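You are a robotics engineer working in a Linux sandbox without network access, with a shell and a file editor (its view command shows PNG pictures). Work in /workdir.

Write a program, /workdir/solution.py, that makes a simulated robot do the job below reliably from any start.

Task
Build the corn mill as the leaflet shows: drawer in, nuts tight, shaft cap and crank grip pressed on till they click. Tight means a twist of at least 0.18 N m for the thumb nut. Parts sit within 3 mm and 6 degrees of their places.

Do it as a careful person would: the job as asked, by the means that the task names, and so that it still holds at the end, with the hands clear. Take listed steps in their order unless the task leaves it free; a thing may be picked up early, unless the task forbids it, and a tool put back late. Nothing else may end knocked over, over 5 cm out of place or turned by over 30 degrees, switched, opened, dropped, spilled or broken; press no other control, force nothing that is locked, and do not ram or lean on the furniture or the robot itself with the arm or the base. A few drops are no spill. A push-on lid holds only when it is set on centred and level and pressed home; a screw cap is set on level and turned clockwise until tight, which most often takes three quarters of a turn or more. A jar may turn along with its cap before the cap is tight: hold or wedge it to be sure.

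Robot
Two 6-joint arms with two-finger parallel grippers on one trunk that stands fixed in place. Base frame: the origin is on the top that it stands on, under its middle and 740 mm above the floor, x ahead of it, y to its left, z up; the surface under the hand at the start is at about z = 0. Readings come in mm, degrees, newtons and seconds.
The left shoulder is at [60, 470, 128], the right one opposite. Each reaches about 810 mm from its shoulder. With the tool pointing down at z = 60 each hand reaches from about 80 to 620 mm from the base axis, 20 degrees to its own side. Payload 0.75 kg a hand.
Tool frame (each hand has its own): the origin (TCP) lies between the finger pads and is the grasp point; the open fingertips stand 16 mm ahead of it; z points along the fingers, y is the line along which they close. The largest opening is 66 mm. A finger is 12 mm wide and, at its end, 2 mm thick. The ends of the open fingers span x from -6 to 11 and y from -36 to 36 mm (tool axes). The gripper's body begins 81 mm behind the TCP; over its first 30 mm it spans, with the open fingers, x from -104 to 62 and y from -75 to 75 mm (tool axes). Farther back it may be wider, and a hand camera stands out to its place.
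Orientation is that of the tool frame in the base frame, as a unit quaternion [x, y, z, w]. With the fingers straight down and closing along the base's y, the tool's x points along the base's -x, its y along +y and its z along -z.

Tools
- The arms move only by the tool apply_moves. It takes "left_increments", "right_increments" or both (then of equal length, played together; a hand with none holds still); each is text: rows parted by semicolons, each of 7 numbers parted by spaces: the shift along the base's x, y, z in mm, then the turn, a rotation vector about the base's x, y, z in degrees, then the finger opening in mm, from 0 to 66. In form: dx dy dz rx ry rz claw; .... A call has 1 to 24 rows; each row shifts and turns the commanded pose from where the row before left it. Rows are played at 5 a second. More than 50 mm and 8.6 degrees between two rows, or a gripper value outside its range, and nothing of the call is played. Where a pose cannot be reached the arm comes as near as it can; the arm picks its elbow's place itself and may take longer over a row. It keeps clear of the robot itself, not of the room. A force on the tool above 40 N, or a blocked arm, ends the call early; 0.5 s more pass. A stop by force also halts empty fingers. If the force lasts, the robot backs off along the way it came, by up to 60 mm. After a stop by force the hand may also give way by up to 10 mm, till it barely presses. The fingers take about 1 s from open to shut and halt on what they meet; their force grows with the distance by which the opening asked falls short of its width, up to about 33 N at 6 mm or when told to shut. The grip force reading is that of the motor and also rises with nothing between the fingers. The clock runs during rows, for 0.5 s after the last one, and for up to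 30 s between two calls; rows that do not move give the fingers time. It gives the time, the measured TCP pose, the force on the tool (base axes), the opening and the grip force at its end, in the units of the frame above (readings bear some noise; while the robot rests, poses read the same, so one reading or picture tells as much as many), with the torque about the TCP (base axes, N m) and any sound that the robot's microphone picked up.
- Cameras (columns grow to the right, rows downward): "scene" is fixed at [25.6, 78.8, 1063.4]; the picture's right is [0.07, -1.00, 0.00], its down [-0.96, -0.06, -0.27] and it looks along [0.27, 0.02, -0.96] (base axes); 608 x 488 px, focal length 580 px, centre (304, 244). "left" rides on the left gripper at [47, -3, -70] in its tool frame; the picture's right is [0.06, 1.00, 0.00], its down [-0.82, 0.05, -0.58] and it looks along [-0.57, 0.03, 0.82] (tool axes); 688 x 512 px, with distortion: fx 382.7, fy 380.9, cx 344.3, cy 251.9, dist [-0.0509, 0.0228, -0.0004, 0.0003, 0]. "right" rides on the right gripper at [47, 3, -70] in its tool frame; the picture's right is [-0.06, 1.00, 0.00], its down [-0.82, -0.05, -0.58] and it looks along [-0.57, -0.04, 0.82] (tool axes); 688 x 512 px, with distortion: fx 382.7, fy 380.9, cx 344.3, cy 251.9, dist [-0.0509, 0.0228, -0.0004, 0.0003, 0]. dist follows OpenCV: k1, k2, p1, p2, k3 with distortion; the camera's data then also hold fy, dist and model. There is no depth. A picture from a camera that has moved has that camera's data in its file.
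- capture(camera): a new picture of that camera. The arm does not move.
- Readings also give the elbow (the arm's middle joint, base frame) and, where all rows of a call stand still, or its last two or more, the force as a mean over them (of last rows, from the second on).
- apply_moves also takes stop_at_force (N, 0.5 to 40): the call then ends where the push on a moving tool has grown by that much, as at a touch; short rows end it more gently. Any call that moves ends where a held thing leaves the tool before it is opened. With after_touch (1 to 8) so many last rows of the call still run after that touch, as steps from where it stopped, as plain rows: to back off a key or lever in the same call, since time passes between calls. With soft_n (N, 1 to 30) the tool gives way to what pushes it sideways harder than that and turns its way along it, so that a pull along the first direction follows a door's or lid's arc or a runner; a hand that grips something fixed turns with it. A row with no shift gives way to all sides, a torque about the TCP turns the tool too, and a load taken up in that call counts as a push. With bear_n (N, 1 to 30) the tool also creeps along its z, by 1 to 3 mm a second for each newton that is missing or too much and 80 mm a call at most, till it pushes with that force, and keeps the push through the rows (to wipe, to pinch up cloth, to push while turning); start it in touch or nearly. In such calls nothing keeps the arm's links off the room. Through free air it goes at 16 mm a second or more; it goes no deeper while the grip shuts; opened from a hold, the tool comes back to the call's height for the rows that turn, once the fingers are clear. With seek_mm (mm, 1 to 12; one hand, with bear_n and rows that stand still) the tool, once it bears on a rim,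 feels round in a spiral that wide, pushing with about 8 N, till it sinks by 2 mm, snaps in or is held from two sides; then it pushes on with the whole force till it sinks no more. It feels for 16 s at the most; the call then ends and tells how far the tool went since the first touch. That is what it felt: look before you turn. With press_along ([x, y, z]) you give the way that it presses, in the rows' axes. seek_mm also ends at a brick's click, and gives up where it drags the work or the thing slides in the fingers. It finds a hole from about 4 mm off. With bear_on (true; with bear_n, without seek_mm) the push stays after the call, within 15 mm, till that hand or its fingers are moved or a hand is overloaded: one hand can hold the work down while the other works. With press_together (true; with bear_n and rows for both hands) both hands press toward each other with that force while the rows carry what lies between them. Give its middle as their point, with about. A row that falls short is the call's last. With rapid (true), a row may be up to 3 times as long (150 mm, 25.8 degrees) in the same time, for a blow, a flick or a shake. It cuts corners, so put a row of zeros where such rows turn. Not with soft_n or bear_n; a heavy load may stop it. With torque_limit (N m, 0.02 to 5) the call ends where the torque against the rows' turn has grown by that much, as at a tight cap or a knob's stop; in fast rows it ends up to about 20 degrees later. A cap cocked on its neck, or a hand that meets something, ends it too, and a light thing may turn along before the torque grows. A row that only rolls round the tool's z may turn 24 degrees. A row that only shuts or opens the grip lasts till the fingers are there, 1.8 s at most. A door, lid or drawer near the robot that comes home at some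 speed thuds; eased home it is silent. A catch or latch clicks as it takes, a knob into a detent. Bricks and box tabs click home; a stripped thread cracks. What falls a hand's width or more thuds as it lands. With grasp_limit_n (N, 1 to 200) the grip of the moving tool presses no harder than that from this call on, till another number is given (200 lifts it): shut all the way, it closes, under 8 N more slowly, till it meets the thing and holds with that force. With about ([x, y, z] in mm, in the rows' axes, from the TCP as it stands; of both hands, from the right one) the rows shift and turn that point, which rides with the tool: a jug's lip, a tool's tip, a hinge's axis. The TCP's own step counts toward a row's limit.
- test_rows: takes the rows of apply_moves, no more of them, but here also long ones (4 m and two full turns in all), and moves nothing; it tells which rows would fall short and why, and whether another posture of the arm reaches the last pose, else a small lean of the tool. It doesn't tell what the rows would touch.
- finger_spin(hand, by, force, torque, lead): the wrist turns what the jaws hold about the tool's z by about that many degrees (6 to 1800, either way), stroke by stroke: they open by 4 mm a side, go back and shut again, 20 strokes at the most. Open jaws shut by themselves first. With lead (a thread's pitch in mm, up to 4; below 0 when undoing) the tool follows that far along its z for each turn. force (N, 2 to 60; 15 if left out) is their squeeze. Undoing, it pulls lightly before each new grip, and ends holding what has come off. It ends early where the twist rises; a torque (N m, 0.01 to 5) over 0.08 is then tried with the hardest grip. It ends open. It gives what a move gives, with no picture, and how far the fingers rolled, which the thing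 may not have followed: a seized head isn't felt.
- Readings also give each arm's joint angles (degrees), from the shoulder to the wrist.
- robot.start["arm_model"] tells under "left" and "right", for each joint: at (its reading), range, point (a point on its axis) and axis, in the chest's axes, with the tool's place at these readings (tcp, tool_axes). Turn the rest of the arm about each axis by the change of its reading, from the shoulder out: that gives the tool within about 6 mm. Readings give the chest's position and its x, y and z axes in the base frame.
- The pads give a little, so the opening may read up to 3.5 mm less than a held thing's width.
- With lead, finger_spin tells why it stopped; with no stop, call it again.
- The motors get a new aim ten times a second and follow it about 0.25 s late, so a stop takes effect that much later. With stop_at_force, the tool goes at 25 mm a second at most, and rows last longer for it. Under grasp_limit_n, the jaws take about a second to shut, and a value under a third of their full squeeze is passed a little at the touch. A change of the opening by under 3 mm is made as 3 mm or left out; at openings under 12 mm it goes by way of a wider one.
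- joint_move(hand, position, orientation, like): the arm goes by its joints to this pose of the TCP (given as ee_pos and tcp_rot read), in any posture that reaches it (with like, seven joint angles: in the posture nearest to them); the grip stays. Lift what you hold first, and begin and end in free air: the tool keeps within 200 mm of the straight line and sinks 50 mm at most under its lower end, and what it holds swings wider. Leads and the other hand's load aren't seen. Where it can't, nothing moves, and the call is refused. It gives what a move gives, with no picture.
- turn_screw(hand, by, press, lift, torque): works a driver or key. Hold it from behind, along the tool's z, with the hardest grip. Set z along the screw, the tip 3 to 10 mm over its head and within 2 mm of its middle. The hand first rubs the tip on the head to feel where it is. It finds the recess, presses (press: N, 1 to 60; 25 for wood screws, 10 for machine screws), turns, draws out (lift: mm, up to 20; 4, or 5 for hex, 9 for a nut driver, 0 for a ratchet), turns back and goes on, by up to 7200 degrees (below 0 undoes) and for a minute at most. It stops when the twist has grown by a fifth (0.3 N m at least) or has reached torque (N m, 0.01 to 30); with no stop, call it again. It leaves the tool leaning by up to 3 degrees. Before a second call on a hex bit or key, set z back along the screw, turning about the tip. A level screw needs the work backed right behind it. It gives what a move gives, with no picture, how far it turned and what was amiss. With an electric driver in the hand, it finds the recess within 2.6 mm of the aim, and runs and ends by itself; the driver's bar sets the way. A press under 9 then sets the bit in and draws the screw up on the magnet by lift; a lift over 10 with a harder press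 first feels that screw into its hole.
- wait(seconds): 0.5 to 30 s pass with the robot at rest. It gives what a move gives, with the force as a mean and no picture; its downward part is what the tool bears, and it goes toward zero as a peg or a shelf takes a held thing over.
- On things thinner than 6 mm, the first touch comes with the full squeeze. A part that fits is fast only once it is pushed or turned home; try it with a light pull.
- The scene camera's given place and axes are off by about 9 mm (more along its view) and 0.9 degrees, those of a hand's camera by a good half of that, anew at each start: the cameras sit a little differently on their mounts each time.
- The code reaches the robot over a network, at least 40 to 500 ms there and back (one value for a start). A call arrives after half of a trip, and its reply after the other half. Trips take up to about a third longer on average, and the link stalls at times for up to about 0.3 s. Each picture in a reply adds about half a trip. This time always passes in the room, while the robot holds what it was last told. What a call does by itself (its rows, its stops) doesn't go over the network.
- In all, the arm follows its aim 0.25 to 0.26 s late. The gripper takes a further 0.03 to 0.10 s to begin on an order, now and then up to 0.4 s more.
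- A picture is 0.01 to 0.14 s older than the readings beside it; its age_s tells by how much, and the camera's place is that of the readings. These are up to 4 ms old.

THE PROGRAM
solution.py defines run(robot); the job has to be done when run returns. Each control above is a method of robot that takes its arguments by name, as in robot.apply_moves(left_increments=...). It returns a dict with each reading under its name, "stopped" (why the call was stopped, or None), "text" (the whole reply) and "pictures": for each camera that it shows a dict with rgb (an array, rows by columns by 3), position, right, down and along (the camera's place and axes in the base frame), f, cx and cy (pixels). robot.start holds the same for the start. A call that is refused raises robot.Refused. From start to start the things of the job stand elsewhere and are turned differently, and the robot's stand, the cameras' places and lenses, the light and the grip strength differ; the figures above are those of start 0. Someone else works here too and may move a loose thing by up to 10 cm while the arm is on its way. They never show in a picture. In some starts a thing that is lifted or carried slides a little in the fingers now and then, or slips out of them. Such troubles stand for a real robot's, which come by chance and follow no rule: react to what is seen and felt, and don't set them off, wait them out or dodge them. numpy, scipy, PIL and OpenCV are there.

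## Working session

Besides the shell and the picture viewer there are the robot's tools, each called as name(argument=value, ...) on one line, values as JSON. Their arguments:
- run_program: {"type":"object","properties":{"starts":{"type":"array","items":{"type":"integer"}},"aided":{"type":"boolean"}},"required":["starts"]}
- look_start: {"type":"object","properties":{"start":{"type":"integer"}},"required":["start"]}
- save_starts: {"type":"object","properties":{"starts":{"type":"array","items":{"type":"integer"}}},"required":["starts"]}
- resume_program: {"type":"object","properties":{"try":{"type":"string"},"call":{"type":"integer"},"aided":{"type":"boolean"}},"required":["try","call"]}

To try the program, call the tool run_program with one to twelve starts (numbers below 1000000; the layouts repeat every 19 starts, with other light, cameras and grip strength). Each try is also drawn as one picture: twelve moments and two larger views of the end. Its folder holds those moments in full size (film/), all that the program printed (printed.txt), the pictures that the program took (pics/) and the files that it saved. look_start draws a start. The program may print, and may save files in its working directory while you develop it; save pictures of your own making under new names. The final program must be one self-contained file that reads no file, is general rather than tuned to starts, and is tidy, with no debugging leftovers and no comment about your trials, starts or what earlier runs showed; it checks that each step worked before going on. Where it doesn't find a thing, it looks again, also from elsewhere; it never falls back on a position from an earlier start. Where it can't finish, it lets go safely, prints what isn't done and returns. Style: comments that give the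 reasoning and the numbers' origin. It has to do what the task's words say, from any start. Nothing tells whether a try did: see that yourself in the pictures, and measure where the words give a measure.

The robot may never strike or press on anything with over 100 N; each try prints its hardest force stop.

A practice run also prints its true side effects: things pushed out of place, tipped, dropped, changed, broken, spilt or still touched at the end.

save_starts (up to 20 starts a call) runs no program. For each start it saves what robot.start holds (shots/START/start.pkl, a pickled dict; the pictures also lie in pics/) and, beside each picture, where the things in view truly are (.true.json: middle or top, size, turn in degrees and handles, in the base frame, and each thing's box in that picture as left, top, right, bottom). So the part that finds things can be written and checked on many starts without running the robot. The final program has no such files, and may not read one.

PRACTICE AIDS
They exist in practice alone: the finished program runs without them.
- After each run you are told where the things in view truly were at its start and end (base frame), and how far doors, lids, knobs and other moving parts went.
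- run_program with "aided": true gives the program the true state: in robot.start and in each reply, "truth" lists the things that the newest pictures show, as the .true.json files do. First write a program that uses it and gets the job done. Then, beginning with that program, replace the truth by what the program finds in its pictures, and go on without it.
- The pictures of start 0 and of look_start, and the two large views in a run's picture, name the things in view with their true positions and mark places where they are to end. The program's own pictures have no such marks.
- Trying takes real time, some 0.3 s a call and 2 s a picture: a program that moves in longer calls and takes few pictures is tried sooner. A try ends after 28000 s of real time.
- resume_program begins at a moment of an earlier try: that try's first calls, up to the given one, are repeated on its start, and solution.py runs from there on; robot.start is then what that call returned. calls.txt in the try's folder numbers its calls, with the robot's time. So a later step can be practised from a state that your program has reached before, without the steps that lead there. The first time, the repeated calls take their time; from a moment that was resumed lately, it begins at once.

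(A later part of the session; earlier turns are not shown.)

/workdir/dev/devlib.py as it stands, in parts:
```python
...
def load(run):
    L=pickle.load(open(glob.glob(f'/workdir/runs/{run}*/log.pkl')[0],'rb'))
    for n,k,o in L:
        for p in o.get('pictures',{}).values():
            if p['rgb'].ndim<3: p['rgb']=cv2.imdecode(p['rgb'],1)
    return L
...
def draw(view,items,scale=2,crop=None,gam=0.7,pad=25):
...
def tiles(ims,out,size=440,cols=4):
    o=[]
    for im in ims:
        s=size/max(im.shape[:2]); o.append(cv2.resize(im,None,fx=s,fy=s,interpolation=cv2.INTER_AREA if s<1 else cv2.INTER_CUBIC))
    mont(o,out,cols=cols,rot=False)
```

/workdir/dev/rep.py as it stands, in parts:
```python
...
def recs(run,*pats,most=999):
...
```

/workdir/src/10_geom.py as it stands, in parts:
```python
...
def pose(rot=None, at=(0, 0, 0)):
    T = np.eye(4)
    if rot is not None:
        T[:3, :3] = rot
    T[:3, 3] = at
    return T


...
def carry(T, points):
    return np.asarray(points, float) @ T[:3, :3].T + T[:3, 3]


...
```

View /tmp/a.png

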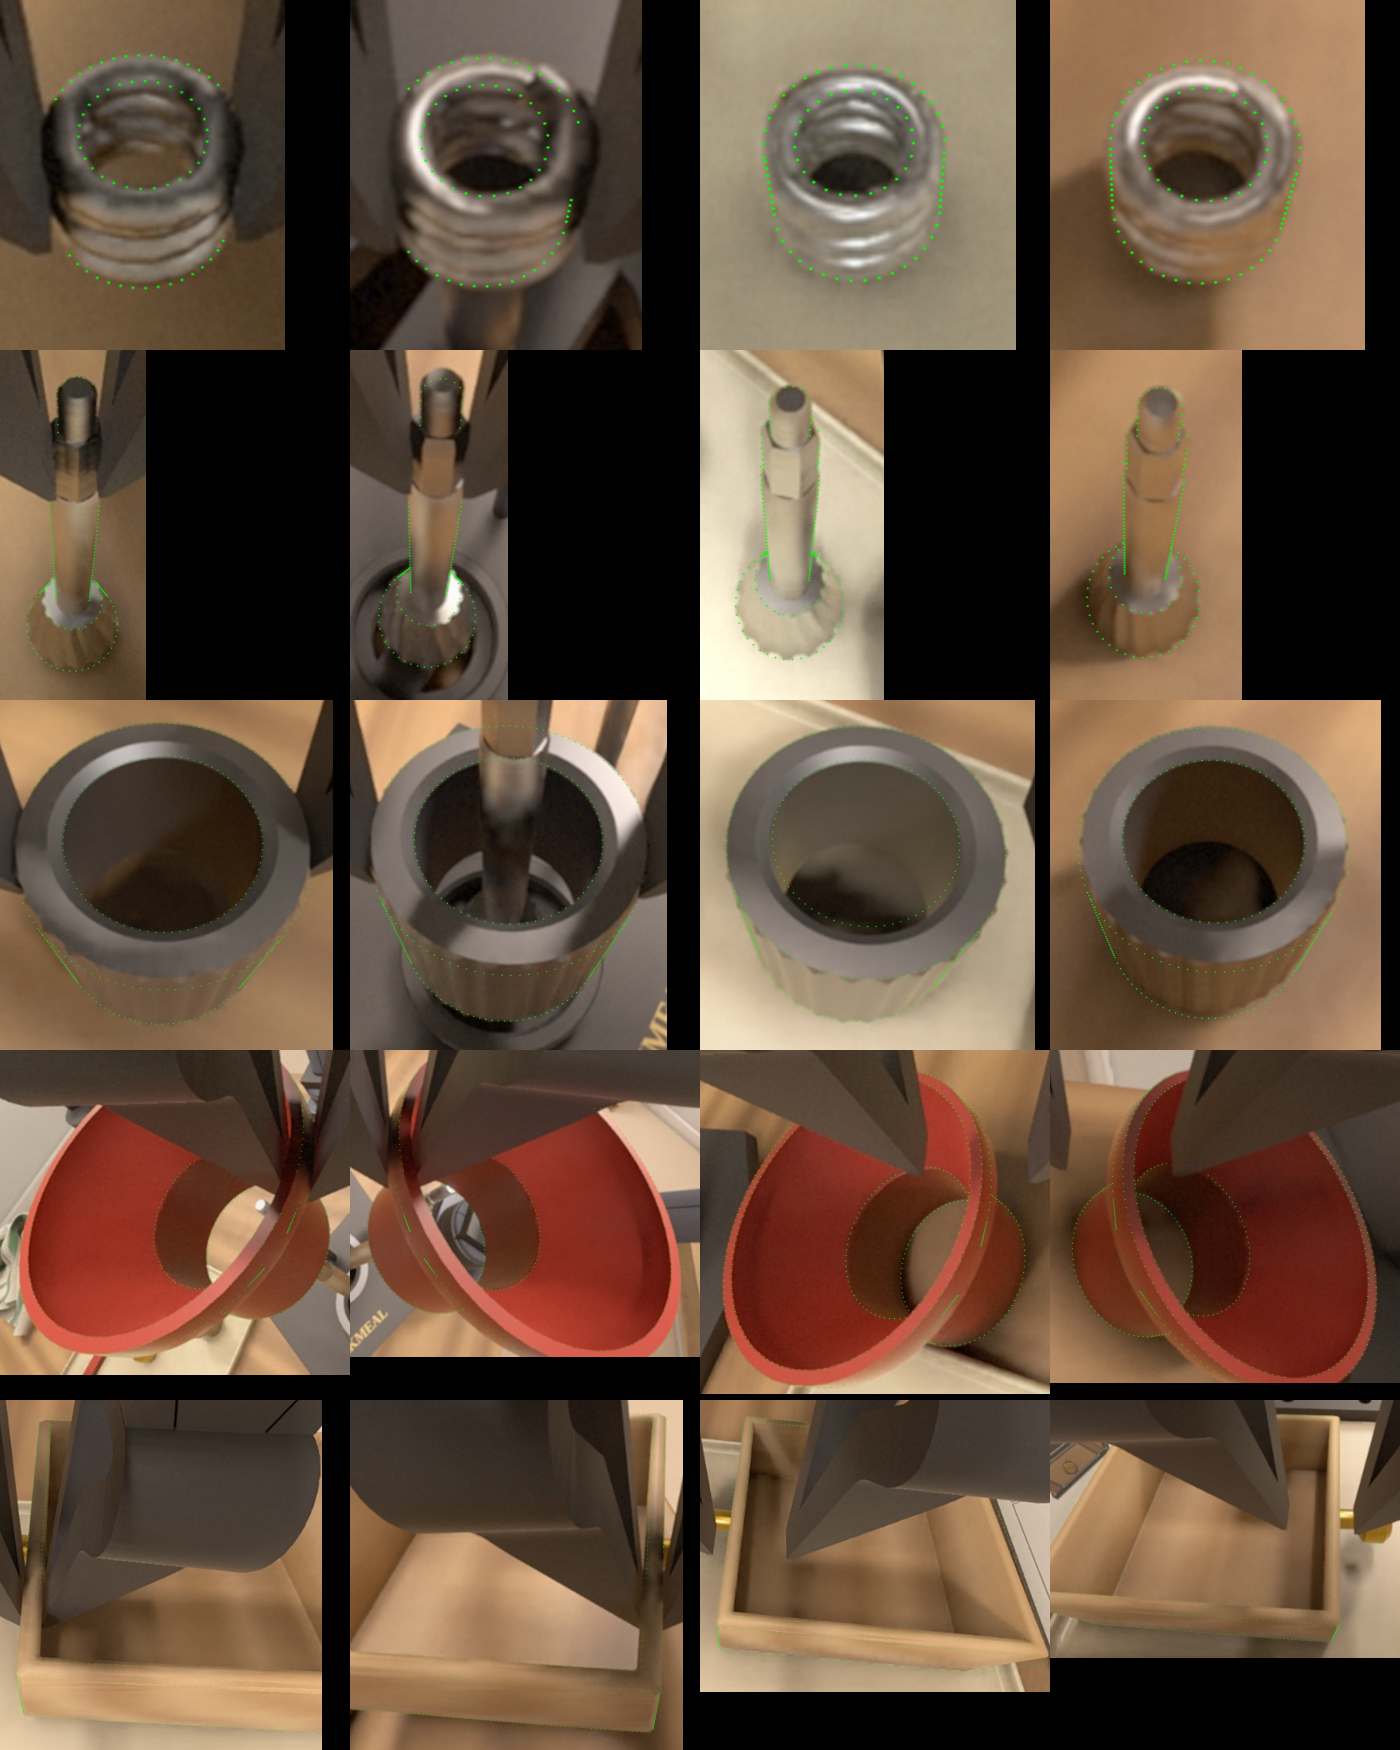

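```bash
cd /workdir && for s in 29 31 32 36; do echo == $s; grep -n "stand\|pull\|TROUBLE\|stopped\| mill " runs/024_start$s/notes.txt | cut -d: -f2- | awk '$1>85 && $1<215' | cut -c1-125 | head -42; done
```

```text
== 29
89 stand [346.5 -7.3] [146.5 80.7]
91 mill 0.87 148 [-0.8 -0.5 -0.5 -0.2 0.1 -0.1]
98 pull None 217.36 [-8.0 -4.2 7.8] [22.7 -30.9 -2.9] 7.80
99 pull None 203.75 [-16.0 -9.9 9.4] [24.0 -26.5 -6.2] 7.80
100 pull None 193.57 [-24.0 -15.6 10.4] [23.7 -23.9 -7.4] 7.80
101 pull None 181.81 [-30.5 -19.1 11.8] [19.6 -16.3 -6.6] 7.80
102 pull None 165.36 [-32.0 -18.5 11.8] [19.4 -19.0 -9.8] 7.80
103 pull None 144.05 [-31.4 -16.5 12.2] [20.0 -21.6 -9.1] 7.80
104 pull None 120.49 [-28.6 -16.2 12.1] [15.3 -17.1 -10.3] 7.80
105 pull None 92.49 [-27.1 -14.5 12.2] [16.5 -20.3 -9.6] 7.80
106 pull None 67.29 [-23.0 -13.7 12.1] [14.2 -21.6 -10.3] 7.80
107 pull None 37.56 [-20.7 -12.5 11.1] [12.4 -21.2 -12.5] 7.80
108 pull None 10.91 [-20.5 -11.1 10.2] [12.0 -20.3 -12.3] 7.80
115 mill 0.23 77 [29.3 39.4 -0.7 0.1 -0.1 2.4]
115 TROUBLE the mill is not seen after sliding it
117 spot mill 0.96 298
119 spot mill 0.95 310
121 mill 0.95 307 [0.1 -0.1 1.7 -0.0 0.1 0.1]
123 mill 0.93 324 [-0.4 -0.4 0.5 -0.1 0.2 -0.1]
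125 mill 0.94 312 [-0.1 -0.5 0.3 -0.1 0.1 -0.0]
125 stand [144.8 84.4] [160.8 20.4]
127 mill 0.77 141 [-1.2 0.1 -0.0 0.1 0.1 -0.0]
133 pull None 65.87 [0.5 -8.0 8.6] [-5.7 26.0 -1.0] 8.10
134 pull None 55.23 [-3.2 -11.1 8.6] [-1.8 24.7 -10.0] 8.10
135 pull None 34.76 [-5.4 -12.6 9.3] [-3.2 27.8 -8.3] 8.10
136 pull None 12.13 [-5.9 -11.9 8.9] [-3.4 27.2 -10.9] 8.10
143 mill 0.96 294 [-1.8 1.4 0.4 -0.1 -0.1 -9.8]
143 stand [159.9 20.9] [143.9 36.9]
145 mill 0.84 145 [-0.6 -0.3 0.6 -0.1 0.1 -0.1]
151 pull None 21.82 [-8.0 -1.1 6.5] [12.9 -24.2 -6.3] 7.80
152 pull None 11.56 [-16.0 -3.8 6.4] [14.3 -19.5 -10.3] 7.80
153 pull None 9.68 [-24.0 -8.0 6.1] [9.3 0.7 -10.6] 7.80
160 mill 0.45 143 [-7.1 0.4 -0.1 0.1 -0.1 6.9]
160 TROUBLE the mill is not seen after sliding it
162 spot mill 0.95 301
164 spot mill 0.95 307
166 mill 0.94 297 [-0.3 0.4 0.0 -0.0 0.1 0.1]
168 mill 0.95 328 [-0.3 -0.3 0.3 0.0 0.1 -0.2]
170 mill 0.94 294 [-0.4 -0.3 0.1 -0.1 0.0 -0.1]
170 stand [154.2 40.9] [162.2 16.9]
172 mill 0.85 189 [-0.4 -0.6 0.5 -0.2 0.1 -0.1]
180 pull None 25.31 [1.9 -6.8 15.2] [-8.7 33.9 15.6] 7.80
== 31
92 pull None 205.45 [-8.0 -5.4 11.6] [20.1 -11.9 6.5] 7.80
93 pull None 202.96 [-16.0 -13.4 13.3] [14.5 -0.3 -5.8] 7.80
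94 pull None 199.38 [-24.0 -21.4 15.0] [16.4 3.5 -5.8] 7.80
95 pull None 198.11 [-17.4 -16.5 15.8] [4.7 5.4 -8.0] 7.80
96 pull None 161.44 [-25.4 -17.9 16.0] [21.6 -8.4 -5.3] 7.80
97 pull None 152.89 [-28.2 -18.2 16.0] [20.0 -7.7 -5.6] 7.80
98 pull None 133.56 [-27.9 -16.0 16.0] [16.2 -7.3 -7.7] 7.80
99 pull None 108.26 [-29.5 -15.2 16.0] [19.1 -10.9 -4.4] 7.80
100 pull None 86.53 [-28.5 -12.8 16.0] [15.8 -9.8 -6.3] 7.80
101 pull None 60.07 [-25.7 -10.2 16.0] [15.4 -11.6 -9.0] 7.80
102 pull None 30.41 [-28.7 -10.3 16.0] [14.1 -5.2 -6.6] 7.80
103 pull None 11.25 [-29.5 -9.9 16.0] [13.1 -6.3 -4.9] 7.80
110 mill 0.91 304 [0.6 -3.4 -0.5 -0.2 -0.1 -7.1]
110 stand [173.4 87.0] [149.4 95.0]
112 mill 0.86 200 [-0.6 0.6 -0.4 0.0 0.0 0.1]
120 pull None 24.39 [-8.0 -0.3 8.3] [13.5 -19.9 -1.7] 7.80
121 pull None 20.15 [-16.0 -4.0 9.6] [14.3 -8.6 -6.7] 7.80
122 pull None 14.49 [-24.0 -8.7 10.7] [13.3 2.2 -7.3] 7.80
123 pull None 12.29 [-32.0 -13.5 16.0] [12.3 20.0 3.7] 7.80
124 pull None 11.66 [-32.9 -12.8 16.0] [11.5 10.5 -6.3] 7.80
131 mill 0.92 288 [-3.3 1.8 0.1 -0.0 0.0 4.0]
131 stand [147.7 95.6] [163.7 95.6]
133 mill 0.85 196 [-0.3 0.4 -0.2 0.0 0.1 -0.0]
141 pull None 15.73 [8.0 0.8 14.2] [-10.5 10.2 13.0] 7.80
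142 pull None 15.73 [16.0 1.9 16.0] [-11.9 7.3 -2.6] 7.80
143 pull None 15.78 [19.6 -1.0 16.0] [-10.4 5.7 -7.4] 7.80
144 pull None 6.18 [23.1 -3.6 16.0] [-17.2 22.4 3.4] 7.80
151 mill 0.92 305 [0.3 2.3 -0.2 -0.1 -0.1 -6.0]
151 stand [158.3 102.1]
153 mill 0.90 303 [0.2 -0.3 0.6 -0.1 0.0 -0.0]
157 TROUBLE the drawer is no longer where it was
161 stand [158.4 102.2]
164 mill 0.90 316 [0.2 -0.4 0.6 -0.1 -0.0 0.0]
213 mill 0.79 231 [0.2 0.0 -0.0 -0.0 -0.0 0.0]
214 stand [158.5 102.4] [206.5 166.4]
== 32
89 mill 0.20 64 [13.1 4.0 -0.8 -0.0 0.0 -6.1]
89 TROUBLE the mill is not seen after sliding it
91 spot mill 0.96 302
93 spot mill 0.96 310
95 spot mill 0.87 307
97 mill 0.96 304 [0.5 -0.8 0.2 -0.0 0.0 -0.0]
99 mill 0.89 313 [-0.6 0.6 0.4 0.1 0.1 0.0]
101 mill 0.95 354 [-0.3 -0.3 -0.3 0.0 -0.0 -0.0]
101 stand [280.8 138.5]
104 mill 0.89 303 [-0.0 -0.5 0.6 -0.1 -0.0 -0.0]
154 mill 0.86 256 [-0.1 -0.3 0.1 -0.1 0.0 -0.1]
155 stand [281.1 137.9] [249.1 153.9]
158 mill 0.87 165 [-0.6 0.2 -0.2 0.0 0.0 -0.1]
164 pull None 35.05 [-3.8 1.3 4.0] [16.0 -20.4 -12.4] 7.70
165 pull None 17.70 [-4.8 0.1 3.8] [14.5 -19.8 -10.5] 7.70
172 mill 0.96 302 [2.0 -2.2 0.2 -0.0 -0.2 -9.4]
172 stand [252.5 153.7]
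208 mill 0.79 149 [-2.3 0.3 0.0 0.1 0.1 -0.1]
== 36
87 stand [362.4 -12.9] [290.4 75.1]
89 mill 0.70 126 [-0.8 -0.0 -0.3 -0.0 -0.0 -0.2]
96 stopped stopped in row 5 (left hand): the force on the tool passed its limit at 40 N (the readings are from after the  7.7
96 pull stopped in row 5 (left hand): the force on the tool passed its limit at 40 N (the readings are from after the  113.98
97 stopped stopped in row 5 (left hand): the force on the tool passed its limit at 40 N (the readings are from after the  7.8
97 pull stopped in row 5 (left hand): the force on the tool passed its limit at 40 N (the readings are from after the  106.55
98 stopped stopped in row 5 (left hand): the force on the tool passed its limit at 40 N (the readings are from after the  7.8
98 pull stopped in row 5 (left hand): the force on the tool passed its limit at 40 N (the readings are from after the  102.77
99 stopped stopped in row 5 (left hand): the force on the tool passed its limit at 40 N (the readings are from after the  7.8
99 pull stopped in row 5 (left hand): the force on the tool passed its limit at 40 N (the readings are from after the  100.00
100 stopped stopped in row 5 (left hand): the force on the tool passed its limit at 40 N (the readings are from after the  7.
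100 pull stopped in row 5 (left hand): the force on the tool passed its limit at 40 N (the readings are from after the  96.70
101 stopped stopped in row 5 (left hand): the force on the tool passed its limit at 40 N (the readings are from after the  7.
101 pull stopped in row 5 (left hand): the force on the tool passed its limit at 40 N (the readings are from after the  93.71
102 stopped stopped in row 6 (left hand): the force on the tool passed its limit at 40 N (the readings are from after the  7.
102 pull stopped in row 6 (left hand): the force on the tool passed its limit at 40 N (the readings are from after the  90.47
103 stopped stopped in row 7 (left hand): the force on the tool passed its limit at 40 N (the readings are from after the  7.
103 pull stopped in row 7 (left hand): the force on the tool passed its limit at 40 N (the readings are from after the  84.05
104 stopped stopped in row 6 (left hand): the force on the tool passed its limit at 40 N (the readings are from after the  7.
104 pull stopped in row 6 (left hand): the force on the tool passed its limit at 40 N (the readings are from after the  76.57
105 stopped stopped in row 7 (left hand): the force on the tool passed its limit at 40 N (the readings are from after the  7.
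105 pull stopped in row 7 (left hand): the force on the tool passed its limit at 40 N (the readings are from after the  71.91
106 stopped stopped in row 7 (left hand): the force on the tool passed its limit at 40 N (the readings are from after the  7.
106 pull stopped in row 7 (left hand): the force on the tool passed its limit at 40 N (the readings are from after the  64.88
107 stopped stopped in row 7 (left hand): the force on the tool passed its limit at 40 N (the readings are from after the  7.
107 pull stopped in row 7 (left hand): the force on the tool passed its limit at 40 N (the readings are from after the  57.15
108 stopped stopped in row 7 (left hand): the force on the tool passed its limit at 40 N (the readings are from after the  7.
108 pull stopped in row 7 (left hand): the force on the tool passed its limit at 40 N (the readings are from after the  48.05
109 stopped stopped in row 8 (left hand): the force on the tool passed its limit at 40 N (the readings are from after the  7.
109 pull stopped in row 8 (left hand): the force on the tool passed its limit at 40 N (the readings are from after the  41.59
110 stopped stopped in row 7 (left hand): the force on the tool passed its limit at 40 N (the readings are from after the  7.
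110 pull stopped in row 7 (left hand): the force on the tool passed its limit at 40 N (the readings are from after the  31.85
111 pull None 21.42 [-6.1 6.6 13.6] [17.9 -27.8 -15.9] 7.70
112 pull None 14.87 [-8.7 8.7 13.6] [16.0 -25.4 -10.2] 7.70
119 mill 0.79 283 [0.5 0.6 1.2 0.1 -0.0 -10.5]
119 stand [294.6 72.9] [246.6 56.9] [134.6 96.9]
121 mill 0.79 135 [-0.2 -0.5 -0.3 -0.0 -0.1 -0.1]
128 pull None 50.39 [-8.0 -5.4 5.3] [16.0 -13.6 -9.2] 7.70
129 pull None 50.29 [-16.0 -11.9 4.5] [11.6 -0.7 -12.1] 7.80
130 pull None 49.11 [-24.0 -18.8 3.4] [7.3 12.0 -12.8] 7.80
131 pull None 47.06 [-32.0 -25.8 8.3] [2.0 28.4 2.4] 7.80
132 pull None 46.49 [-34.7 -24.9 10.8] [4.5 20.9 -3.8] 8.00
```

```bash
cd /workdir && cat > /tmp/t.py <<'EOF'
import sys; sys.path.insert(0,'/workdir/dev')
from rep import *
for s,a,b in ((29,96,112),(36,94,116),(30,97,107),(30,117,125)):
    L=pickle.load(open(f'runs/024_start{s}/log.pkl','rb')); T0=None; print('==',s)
    for i in range(a,b):
        n,k,o=L[i]
        if 'left_ee_pos' not in o: continue
        T=pose(Rotation.from_quat(o['left_tcp_rot']).as_matrix(),o['left_ee_pos'])
        if T0 is None: T0=T; print(T[:3,1])
        if s==36 and i%2: continue
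        print(i,gap(T,T0).round(1),o['left_force'],o['left_wrist_torque'],o['left_grip_width'])
EOF
python3 /tmp/t.py
```

```text
== 29
[ 0.82 -0.57 -0.01]
96 [0. 0. 0. 0. 0. 0.] [9.0, -12.7, -1.0] [-0.27, -0.04, 0.01] 26.1
97 [ 0.   0.   1.8 -0.3 -0.2 -0.3] [16.1, -23.9, 2.5] [0.29, 0.27, -0.04] 7.8
98 [-8.  16.1  2.2 -0.4 -0.7  1.3] [22.7, -30.9, -2.9] [0.29, 0.3, -0.07] 7.8
99 [-15.9  23.8   3.1   0.2  -0.9   2.7] [24.0, -26.5, -6.2] [0.08, 0.12, -0.03] 7.8
100 [-27.   28.    3.2   0.6  -0.8   3.6] [23.7, -23.9, -7.4] [0.23, -0.02, -0.05] 7.8
101 [-44.8  28.7   3.1   1.5  -0.6   4. ] [19.6, -16.3, -6.6] [0.05, -0.18, 0.01] 7.8
102 [-68.3  28.5   3.9   1.6  -0.6   3.7] [19.4, -19.0, -9.8] [-0.01, -0.05, 0.0] 7.8
103 [-91.6  34.4   5.1   0.7  -0.6   3.6] [20.0, -21.6, -9.1] [0.25, 0.05, -0.02] 7.8
104 [-117.2   46.5    5.1    1.3   -0.4    3.1] [15.3, -17.1, -10.3] [0.23, 0.12, 0.0] 7.8
105 [-141.1   55.3    6.1    0.8   -0.6    3.2] [16.5, -20.3, -9.6] [0.31, 0.18, 0.01] 7.8
106 [-168.9   66.6    7.     0.7   -0.2    3.6] [14.2, -21.6, -10.3] [0.13, 0.24, 0.13] 7.8
107 [-193.4   77.9    8.4    0.7    0.     3.6] [12.4, -21.2, -12.5] [-0.01, 0.09, 0.09] 7.8
108 [-202.5   83.     8.6    0.8   -0.1    3.9] [12.0, -20.3, -12.3] [-0.16, 0.1, 0.2] 7.8
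109 [-200.3   85.9    6.6   -1.3   -0.2    0.7] [4.3, -15.5, 8.8] [0.48, 0.05, -0.1] 7.8
110 [-202.6   87.4    7.5   -3.1    0.1    1. ] [3.7, -23.9, 0.2] [0.97, 0.13, 0.12] 7.8
111 [-204.2   88.9    7.5   -2.6    0.3    1.4] [1.6, -20.4, -0.5] [0.89, -0.11, 0.25] 29.7
== 36
[-0.66  0.75  0.02]
94 [0. 0. 0. 0. 0. 0.] [-14.7, 23.2, -5.6] [-0.26, -0.28, 0.04] 25.9
96 [-5.7  6.2 -2.3 -0.2 -0.7 -0. ] [-17.0, 28.1, 0.0] [-0.16, -0.18, -0.01] 7.7
98 [-9.7 11.5 -2.2 -0.9 -0.8  0.1] [-4.0, 7.3, 1.1] [0.08, 0.16, 0.0] 7.8
100 [-13.6  16.5  -2.2  -0.8  -0.5   0.3] [-10.3, 17.5, 0.1] [-0.03, -0.05, -0.02] 7.8
102 [-19.3  24.4  -2.3  -0.5  -0.3   0.4] [-6.6, 11.0, -0.1] [-0.23, -0.07, 0.05] 7.7
104 [-26.7  34.1  -1.9   0.   -0.4   0.5] [-7.9, 13.3, -0.2] [-0.27, -0.2, 0.04] 7.7
106 [-35.7  45.9  -1.2   0.   -0.1   0.5] [3.0, -4.1, 5.4] [-0.32, -0.24, -0.01] 7.7
108 [-45.1  58.4   0.    0.2   0.2   0.5] [-5.5, 9.1, -0.6] [-0.39, -0.47, 0.02] 7.7
110 [-57.   74.8   3.4   0.3   0.1   0.5] [-7.4, 11.6, -5.6] [-0.34, -0.4, -0.01] 7.7
112 [-66.6  87.6   8.1  -0.2  -0.3   0.5] [16.0, -25.4, -10.2] [0.26, 0.19, 0.03] 7.7
114 [-65.2  86.6   8.9   1.2   1.3  -0.1] [-16.0, 26.1, -5.9] [-0.25, -0.27, -0.09] 7.8
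== 30
[0.99 0.1  0.03]
97 [0. 0. 0. 0. 0. 0.] [22.9, -16.6, -5.5] [0.08, 0.43, -0.02] 7.8
98 [-11.8   2.5  -0.1   0.7   0.3   1.1] [19.1, -8.2, -10.9] [-0.23, -0.19, -0.04] 7.8
99 [-24.1   1.2  -0.2   1.2   0.3   1.9] [21.0, -7.9, -8.3] [-0.1, 0.16, -0.03] 7.8
100 [-43.6  -4.9  -0.7   1.1   0.4   2. ] [17.4, -4.5, -6.6] [-0.06, 0.08, -0.06] 7.8
101 [-70.7 -13.8  -0.2   1.1   1.    1.7] [16.6, -8.3, -10.1] [-0.28, -0.13, -0.07] 7.8
102 [-99.1 -20.4   0.1   0.8   1.    0.6] [18.7, -14.2, -11.2] [0.06, 0.08, -0.1] 7.7
103 [-123.8  -20.6    0.6    0.3    0.8    0.5] [17.7, -16.8, -9.4] [0.2, 0.24, -0.04] 7.8
104 [-123.5  -19.9    1.    -0.8    1.5   -1.5] [7.6, -15.2, -3.1] [0.38, 0.06, -0.01] 7.7
105 [-123.5  -19.8    1.1   -1.2    1.4   -1.6] [4.4, -8.3, 2.7] [0.32, 0.11, -0.03] 7.7
106 [-123.6  -19.6    1.    -1.2    1.4   -1.6] [3.4, -7.6, 1.3] [0.06, -0.04, -0.03] 29.8
== 30
[0.99 0.15 0.  ]
117 [0. 0. 0. 0. 0. 0.] [0.5, -0.2, 3.9] [-0.12, 0.08, -0.01] 7.7
118 [-1.7  0.3  0.4  0.9 -0.7  2.7] [17.1, -11.0, -9.7] [-0.04, 0.23, 0.02] 7.8
119 [-8.  -1.1  1.4  1.4 -0.8  3.4] [12.7, 0.5, -10.7] [-0.22, 0.07, 0.05] 7.8
120 [-31.8 -11.    2.2   1.4  -0.3   2.2] [6.6, 3.1, -7.1] [0.1, 0.19, -0.01] 7.8
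121 [-49.8 -18.5   3.    1.3  -0.2   2.2] [5.4, 8.7, -8.4] [0.11, 0.1, -0.1] 7.8
122 [-49.7 -18.    3.3  -0.3   0.2   0.7] [2.9, -8.0, -0.5] [0.37, 0.16, 0.07] 7.7
123 [-49.6 -18.    3.2  -0.3   0.2   0.7] [0.4, -3.1, 1.2] [0.28, 0.17, 0.05] 7.7
124 [-49.6 -17.9   3.2  -0.3   0.2   0.7] [1.4, -2.9, 1.6] [0.19, 0.14, 0.03] 29.8
```

```bash
cd /workdir && grep -v "pull\|detect" runs/024_start34/notes.txt | awk '$1>85' | cut -c1-135 | head -90
```

```text
86 mill 0.84 199 [0.0 0.9 0.1 0.0 0.1 0.1]
110 mill 0.94 299 [-0.1 -3.5 -0.9 0.2 0.1 2.6]
110 stand [138.2 168.2]
116 sight drawer 0.25 49 [3.1 -3.4 0.1 -0.0 0.0 -0.4]
116 TROUBLE the drawer is no longer where it was
124 stand [138.2 168.2]
130 sight drawer 0.17 33 [1.0 -1.0 0.1 -0.0 0.0 0.0]
130 TROUBLE the drawer is no longer where it was
138 stand [138.2 168.2]
144 sight drawer 0.50 100 [-0.2 -0.2 -0.0 0.1 -0.1 0.3]
151 held drawer 0.64 100 4.40 [1.6 0.4 0.5 0.2 1.4 -0.1]
156 held drawer 0.56 87 4.40 [-0.0 0.1 -0.1 0.1 -0.0 -0.0]
171 drawer 0 2 0.90 [7.7 -28.7 -7.2]
172 drawer 80 [3.4 -9.4 4.9 -2.2 -0.6 -0.1] [6.9 -28.0 -4.3]
173 drawer 56 [4.0 -10.3 6.6 -2.2 -0.9 -0.3] [5.8 -27.0 -4.3]
174 drawer 34 [4.5 -11.5 7.9 -2.5 -1.0 -0.4] [6.8 -27.8 -4.6]
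178 TRUE meal drawer [-3.6 -136.4 25.0] [0.0, 49.0] yaw -1.00 tilt 0
178 == STATE 1 put the drawer in 178 t 373.90
178 ## STEP 2 close the drawer
184 push 43.67 [6.0 -22.2 -0.1]
187 drawer gap 45.03 0.53 7
194 push 42.57 [8.5 -25.9 1.8]
197 drawer gap 44.87 0.60 7
205 push 40.92 [9.1 -30.5 5.1]
208 drawer gap 44.83 0.60 7
208 TROUBLE the drawer does not close
214 push 44.18 [6.5 -21.3 -0.1]
217 drawer gap 44.86 0.61 7
224 push 43.21 [8.3 -25.7 2.0]
227 drawer gap 44.71 0.67 8
235 push 41.20 [9.1 -29.1 4.2]
238 drawer gap 44.94 0.61 6
238 TROUBLE the drawer does not close
245 push 42.35 [7.0 -20.3 2.1]
248 drawer gap 44.15 0.35 6
255 push 43.06 [6.8 -25.5 2.7]
258 drawer gap 44.63 0.61 7
266 push 40.72 [8.3 -30.8 4.0]
269 drawer gap 44.16 0.46 6
269 TROUBLE the drawer does not close
276 push 42.11 [7.3 -26.4 2.4]
279 drawer gap 44.31 0.67 7
286 push 42.30 [8.0 -26.3 3.3]
289 drawer gap 44.28 0.42 7
297 push 40.94 [8.3 -28.1 4.0]
300 drawer gap 44.36 0.39 6
300 TROUBLE the drawer does not close
300 EXC devlib.Trouble: the drawer does not close
```

```bash
cd /workdir && cat > /tmp/t.py <<'EOF'
import sys; sys.path.insert(0,'/workdir/dev')
from rep import *
R=recs('024','held drawer'); ims=[]; seen={}
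for r in R: seen[r['run']]=r
for r in seen.values():
    tr={t['name']:t for t in r['truth']}; d=tr.get('meal drawer'); f=r['found'][0]
    print(r['run'],r['n'],'est z',carry(f,[(0,70,0),(0,-48,0)])[:,2], 'true',d and (d['foot_top_z'],d['tilt']), 'body' , 'mill body' in tr)
    ims.append(draw(r['view'],[(DRAWER.shape,f)],1)[::-1,::-1].copy())
tiles(ims[:6],'/tmp/a.png',460,3)
EOF
python3 /tmp/t.py; grep -h " drawer [0-9]" runs/024*/notes.txt | cut -c1-110
```

```text
024_start29 205 est z [38.68 34.99] true ([33.0, 88.0], 2) body True
024_start30 157 est z [42.46 42.51] true ([44.0, 95.0], 1) body True
024_start31 179 est z [39.42 40.53] true ([40.0, 91.0], 1) body True
024_start32 121 est z [47.43 48.86] true ([46.0, 97.0], 1) body True
024_start33 126 est z [12.91 14.24] true ([9.0, 59.0], 0) body True
024_start34 156 est z [53.84 57.09] true ([59.0, 112.0], 1) body True
024_start36 180 est z [41.64 42.39] true ([42.0, 93.0], 1) body True
193 sight drawer 0.37 83 [-2.1 2.0 -0.0 -0.0 -0.2 -0.8]
201 held drawer 0.65 96 4.20 [-1.5 0.1 0.2 0.2 -0.5 0.0]
205 held drawer 0.67 97 4.20 [-0.1 0.2 0.3 -0.4 0.7 -0.1]
217 drawer 0 2 -0.49 [8.4 -10.2 -3.4]
218 drawer 80 [1.8 -0.6 1.2 -0.3 -0.3 -0.0] [-0.3 1.2 3.4]
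219 drawer 56 [-0.3 1.2 0.5 0.0 0.1 0.4] [-3.1 6.6 -0.5]
220 drawer 34 [0.4 3.0 1.2 -0.0 0.0 0.1] [-4.0 11.2 1.6]
240 == STATE 2 close the drawer 240 t 487.30
144 sight drawer 0.44 78 [2.8 -2.0 -0.0 0.1 0.3 -0.3]
153 held drawer 0.69 106 4.20 [0.8 -0.2 1.0 -0.2 0.6 -0.4]
157 held drawer 0.63 97 4.20 [-0.0 -0.0 -0.1 0.2 -0.1 -0.0]
168 drawer 0 2 -0.45 [-0.3 6.2 1.0]
169 drawer 80 [-0.4 2.0 -2.2 0.6 0.1 0.0] [-0.8 9.4 -1.5]
170 drawer 56 [-0.5 1.7 -2.2 0.7 0.2 -0.3] [-1.7 9.0 -2.2]
171 drawer 34 [-2.7 1.5 -2.7 0.6 0.0 -0.1] [-2.2 9.7 -0.3]
191 == STATE 2 close the drawer 191 t 333.90
157 sight drawer 0.27 47 [1.4 0.6 0.0 0.1 -0.0 -0.2]
168 sight drawer 0.43 79 [-0.3 -0.6 0.0 0.1 -0.0 -0.1]
175 held drawer 0.33 48 4.40 [0.3 -0.2 0.1 -0.1 0.5 -0.2]
179 held drawer 0.55 81 4.40 [-0.1 -0.0 -0.0 0.1 0.1 -0.1]
191 drawer 0 2 -0.84 [-2.6 4.9 -1.2]
192 drawer 80 [-1.2 1.4 -2.4 0.3 0.2 -0.1] [-3.7 6.9 -0.1]
193 drawer 56 [-0.3 1.0 -3.2 0.5 -0.1 0.0] [-2.7 9.7 0.3]
194 drawer 34 [-0.2 0.1 -2.8 0.4 -0.1 -0.0] [-2.4 11.0 4.7]
214 == STATE 2 close the drawer 214 t 356.70
108 sight drawer 0.56 113 [-0.9 0.0 -0.0 0.0 0.4 -0.2]
116 held drawer 0.73 102 4.20 [0.2 -0.5 0.9 0.9 0.3 -0.1]
121 held drawer 0.66 92 4.20 [-0.1 -0.3 0.3 0.3 0.1 0.2]
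133 drawer 0 2 -0.43 [2.0 -13.8 -3.1]
134 drawer 80 [-0.8 -0.8 2.6 -0.3 -0.0 -0.1] [2.6 -14.0 -3.9]
135 drawer 56 [-0.7 -0.6 3.5 -0.2 0.0 -0.5] [4.1 -13.6 -3.5]
136 drawer 34 [-0.5 -0.4 3.5 -0.1 0.1 -0.2] [4.7 -12.4 -3.6]
155 == STATE 2 close the drawer 155 t 311.30
99 sight drawer 0.48 110 [-2.6 -0.5 -0.0 0.1 0.0 -0.1]
108 held drawer 0.73 113 4.40 [0.4 -0.4 0.8 0.8 0.4 0.2]
113 held drawer 0.62 96 4.40 [-0.0 0.0 -0.1 0.1 0.0 0.1]
124 drawer 0 2 12.48 [2.0 -23.9 -1.1]
126 held drawer 0.73 113 4.40 [0.1 -0.6 0.8 0.7 0.3 0.1]
135 drawer 0 4 0.82 [2.2 -17.4 -2.4]
136 drawer 80 [-2.1 -2.1 4.5 -0.1 0.1 0.1] [1.5 -15.5 -4.3]
137 drawer 56 [-2.9 -3.3 5.5 -0.2 0.1 0.2] [2.7 -14.5 -2.9]
138 drawer 34 [-1.7 -3.5 6.0 -0.3 0.1 0.3] [2.5 -14.6 -4.8]
158 == STATE 2 close the drawer 158 t 264.60
116 sight drawer 0.25 49 [3.1 -3.4 0.1 -0.0 0.0 -0.4]
130 sight drawer 0.17 33 [1.0 -1.0 0.1 -0.0 0.0 0.0]
144 sight drawer 0.50 100 [-0.2 -0.2 -0.0 0.1 -0.1 0.3]
151 held drawer 0.64 100 4.40 [1.6 0.4 0.5 0.2 1.4 -0.1]
156 held drawer 0.56 87 4.40 [-0.0 0.1 -0.1 0.1 -0.0 -0.0]
171 drawer 0 2 0.90 [7.7 -28.7 -7.2]
172 drawer 80 [3.4 -9.4 4.9 -2.2 -0.6 -0.1] [6.9 -28.0 -4.3]
173 drawer 56 [4.0 -10.3 6.6 -2.2 -0.9 -0.3] [5.8 -27.0 -4.3]
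174 drawer 34 [4.5 -11.5 7.9 -2.5 -1.0 -0.4] [6.8 -27.8 -4.6]
168 sight drawer 0.54 134 [-0.5 0.2 -0.0 0.3 -0.2 -0.2]
176 held drawer 0.75 116 4.30 [0.5 -0.4 0.5 -0.1 0.5 -0.2]
180 held drawer 0.68 106 4.30 [0.1 -0.2 0.3 0.1 0.1 0.0]
188 drawer 0 2 -0.13 [1.3 6.9 -1.9]
189 drawer 80 [-0.3 3.1 -0.9 0.6 -0.3 -0.0] [2.0 9.2 -1.5]
190 drawer 56 [-1.1 2.5 -0.7 0.3 -0.2 -0.0] [1.0 9.8 -2.3]
191 drawer 34 [-2.0 1.9 -1.4 0.7 0.0 0.1] [1.0 11.0 -0.3]
211 == STATE 2 close the drawer 211 t 366.70
```

View /tmp/a.png

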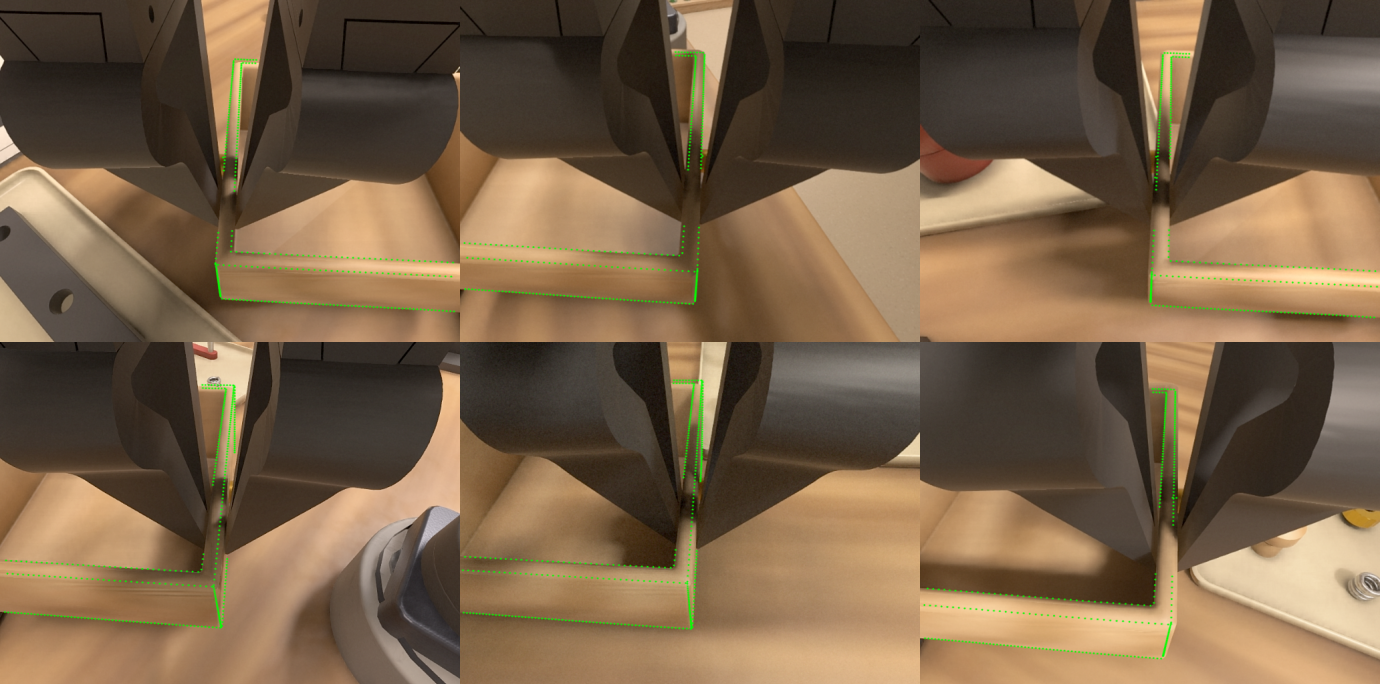

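```bash
cd /workdir && cat > /tmp/t.py <<'EOF'
import sys; sys.path.insert(0,'/workdir/dev')
from rep import *
R=recs('024','drawer gap',most=1); ims=[]
for r in R:
    print(r['run'],r['n'],r['args']); ims.append(draw(r['view'],[(DRAWER.shape,r['found'][0])],1)[::-1,::-1].copy())
tiles(ims[:6],'/tmp/a.png',460,3)
EOF
python3 /tmp/t.py; awk '$1>300' runs/024_start29/notes.txt | cut -c1-150 | grep -v detect | head -40
```

```text
024_start29 239 (np.float64(-1.7767897434693793), np.float64(0.7642221505287182), 66)
024_start30 190 (np.float64(-1.6636314607744538), np.float64(0.6804869126432057), 60)
024_start31 213 (np.float64(-1.3270286929993347), np.float64(0.49973271546117737), 45)
024_start32 154 (np.float64(0.9095234327014623), np.float64(0.6765691676912499), 72)
024_start33 157 (np.float64(-1.1897327567567118e-10), 0.0, 0)
024_start34 187 (np.float64(45.02874642967759), np.float64(0.5267226002959682), 7)
024_start36 210 (np.float64(-1.9779340508400907), np.float64(0.8348766855792876), 74)
306 sight spring 0.48 29 [-0.2 -0.1 -0.0 -0.0 -0.0 0.0]
320 mill 0.79 126 [-1.2 -0.6 0.2 -0.1 -0.0 -0.0]
320 held spring 0.55 28 15.00 [-0.5 0.4 -0.1 0.0 0.2 -0.0]
324 over [-0.6 0.1 -0.4 0.1 0.0 0.1]
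329 gate 104.00 [0.0 0.0] 0.01 [0.0 0.6 5.6]
334 seat -0.64 [-0.3 -0.2 6.8]
338 mill 0.77 117 [-0.1 0.2 0.1 -0.1 -0.1 -0.0]
338 fitted spring 0.78 35 [-0.4 -0.3 -0.6 0.2 -0.4 0.0]
339 TRUE burr spring [1.0 1.0 83.0] [76.0, 90.0] yaw 135.00 tilt 0
339 == STATE 4 set the spring on 339 t 651.60
339 ## STEP 5 set the burr shaft on
343 sight burr shaft 0.64 77 [-0.4 1.9 0.0 -0.0 -0.2 0.0]
352 held burr shaft 0.63 75 7.20 [0.0 -0.3 0.0 0.4 -0.3 0.0]
357 put 0.87 [7.8 17.1 3.8]
363 sight burr shaft 0.60 70 [0.8 1.6 0.0 -0.1 0.1 -0.0]
369 stopped stopped in row 6 (left hand): the held thing left the tool; the commanded pose is now the measured one 0.00 [-2.3 5.1 -3.1]
370 TROUBLE the burr shaft slipped out of the left hand
441 TROUBLE not found on the table: burr shaft
512 TROUBLE not found on the table: burr shaft
583 TROUBLE not found on the table: burr shaft
583 EXC devlib.Trouble: not found on the table: burr shaft
```

View /tmp/a.png

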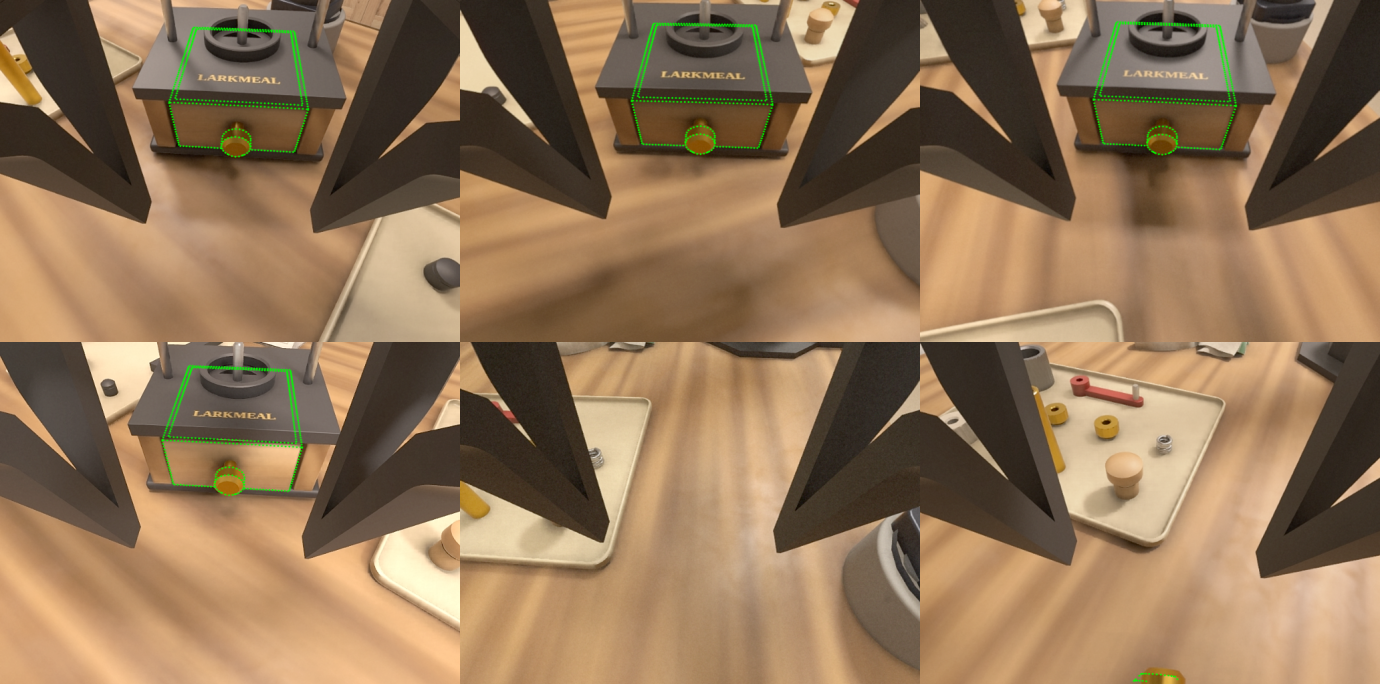

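```bash
cd /workdir && cat > dev/raw.py <<'EOF'
import sys,pickle,glob,numpy as np
d=glob.glob(f'/workdir/runs/{sys.argv[1]}*')[0]; L=pickle.load(open(d+'/log.pkl','rb')); base=int(sys.argv[5]) if len(sys.argv)>5 else 0
h=sys.argv[4] if len(sys.argv)>4 else 'left'
for i in range(int(sys.argv[2]),int(sys.argv[3])+1):
    n,k,o=L[i-base]
    if h+'_ee_pos' not in o: print(i,n,k); continue
    rows=[v for kk,v in k.items() if 'increments' in kk]; s=np.array([r.split() for r in rows[0].split(';')],float) if rows else None
    print(i,n[:5],[kk[0] for kk in k if 'incr' in kk],'' if s is None else (len(s),s[:,:6].sum(0).round(1).tolist(),s[-1,6]),o[h+'_ee_pos'],o[h+'_force'],o[h+'_grip_width'],o[h+'_gripper_force'],o.get('heard') or '',(o['stopped'] or '')[:70])
EOF
python3 dev/raw.py 024_start29 362 371; grep -h "stopped" runs/024*/notes.txt | grep -v "40 N" | cut -c1-150; python3 - <<'EOF'
import pickle
L=pickle.load(open('/workdir/runs/024_start29/log.pkl','rb'))
print(L[369][2]['text'][:900])
for i in range(363,380):
    for t in L[i][2].get('truth',[]):
        if t['name']=='burr shaft' and L[i][0]=='capture': print(i,t)
EOF
```

```text
362 apply ['l'] (14, [20.3, -354.5, -127.2, 1.0, 1.2, -30.3], np.float64(25.2)) [270.5, -5.9, 149.3] [-8.6, 17.4, -4.9] 26.1 0.0  
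363 capture {'camera': 'left'}
364 apply ['l'] (3, [8.1, 6.9, 15.8, -1.6, -0.8, -0.1], np.float64(25.2)) [278.3, -1.8, 154.4] [10.6, -21.9, 4.6] 26.1 0.0  
365 apply ['l'] (5, [-1.7, -1.1, -29.0, -0.0, 0.0, 0.4], np.float64(25.2)) [277.8, -2.2, 125.5] [3.2, -9.8, -1.4] 26.1 0.0  
366 apply ['l'] (3, [0.4, 1.3, -16.5, 1.7, 0.5, 0.4], np.float64(25.2)) [277.8, -1.0, 123.1] [1.2, -2.2, 4.8] 26.1 0.1  
367 apply ['l'] (1, [0.0, 0.0, 0.0, 0.0, 0.0, 0.0], np.float64(0.0)) [278.1, -0.7, 121.9] [-3.0, 4.6, 1.7] 7.8 31.1  
368 apply ['l'] (5, [-1.6, 0.1, 37.2, -1.3, -0.3, -0.5], np.float64(0.0)) [276.6, 0.3, 145.1] [-3.2, 6.0, -7.2] 7.8 30.8  
369 apply ['l'] (8, [-20.8, 44.6, 126.6, 0.3, -0.0, -0.8], np.float64(0.0)) [261.1, 31.3, 247.4] [-2.3, 5.1, -3.1] 0.0 24.0  stopped in row 6 (left hand): the held thing left the tool; the comman
370 wait []  [261.1, 31.3, 247.5] [-2.1, 4.0, -2.1] 0.0 24.6  
371 apply ['l'] (5, [-38.1, 79.0, -37.4, -1.9, -2.4, -5.1], np.float64(66.0)) [225.8, 109.9, 208.8] [6.6, -12.6, 3.9] 65.7 0.0  
369 stopped stopped in row 6 (left hand): the held thing left the tool; the commanded pose is now the measured one 0.00 [-2.3 5.1 -3.1]
82 stopped stopped in row 6 (left hand): the held thing left the tool; the commanded pose is now the measured one 0.00 [2.1 -2.0 0.7]
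82 pull stopped in row 6 (left hand): the held thing left the tool; the commanded pose is now the measured one 50.77 [-17.4 -11.9 11.2] [2.1 -2.0 0.7]
414 stopped stopped in row 12 (left hand): the held thing left the tool; the commanded pose is now the measured one 0.00 [1.3 0.5 0.9]
time_s: 710.1
left_ee_pos: [261.1, 31.3, 247.4]
left_tcp_rot: [0.513, 0.858, -0.02, -0.017]
left_force: [-2.3, 5.1, -3.1]
left_wrist_torque: [-0.29, -0.02, -0.05]
left_grip_width: 0.0
left_gripper_force: 24.0
left_joint angles: [64.1, 28.5, 0.0, 45.3, 3.2, 106.6, 3.1]
left_elbow: [145.0, 293.9, 363.0]
right_ee_pos: [255.0, -351.3, 283.5]
right_tcp_rot: [-0.215, 0.976, -0.001, 0.038]
right_force: [2.7, 2.6, 4.5]
right_wrist_torque: [-0.19, 0.19, -0.04]
right_grip_width: 17.4
right_gripper_force: 0.1
right_joint angles: [32.6, -26.4, 0.0, 104.9, -1.5, 97.4, 7.5]
right_elbow: [-7.0, -513.0, 423.0]
left joints allow a turn about the tool's z of: [170.0, -170.0]
chest position: [-0.0, -0.0, 128.1]
chest axes: [[1.0, 0.0, 0.0], [0.0, 1.0, 0.0], [0.0, 0.0, 1.0]]
stopped in row 6 (left hand): the held thing left the tool; the commanded pose is now the measured one
363 {'name': 'burr shaft', 'centre': [280.0, 2.0, 63.0], 'size': [31.0, 31.0, 126.0], 'yaw': -74.0, 'tilt': 0, 'foot_top_z': [0.0, 126.0]}
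372 {'name': 'burr shaft', 'centre': [238.0, 95.0, 9.0], 'size': [31.0, 31.0, 126.0], 'yaw': -162.0, 'tilt': 96, 'foot_top_z': [-18.0, 37.0]}
374 {'name': 'burr shaft', 'centre': [238.0, 95.0, 9.0], 'size': [31.0, 31.0, 126.0], 'yaw': -162.0, 'tilt': 96, 'foot_top_z': [-18.0, 37.0]}
376 {'name': 'burr shaft', 'centre': [238.0, 95.0, 9.0], 'size': [31.0, 31.0, 126.0], 'yaw': -162.0, 'tilt': 96, 'foot_top_z': [-18.0, 37.0]}
378 {'name': 'burr shaft', 'centre': [238.0, 95.0, 9.0], 'size': [31.0, 31.0, 126.0], 'yaw': -162.0, 'tilt': 96, 'foot_top_z': [-18.0, 37.0]}
```

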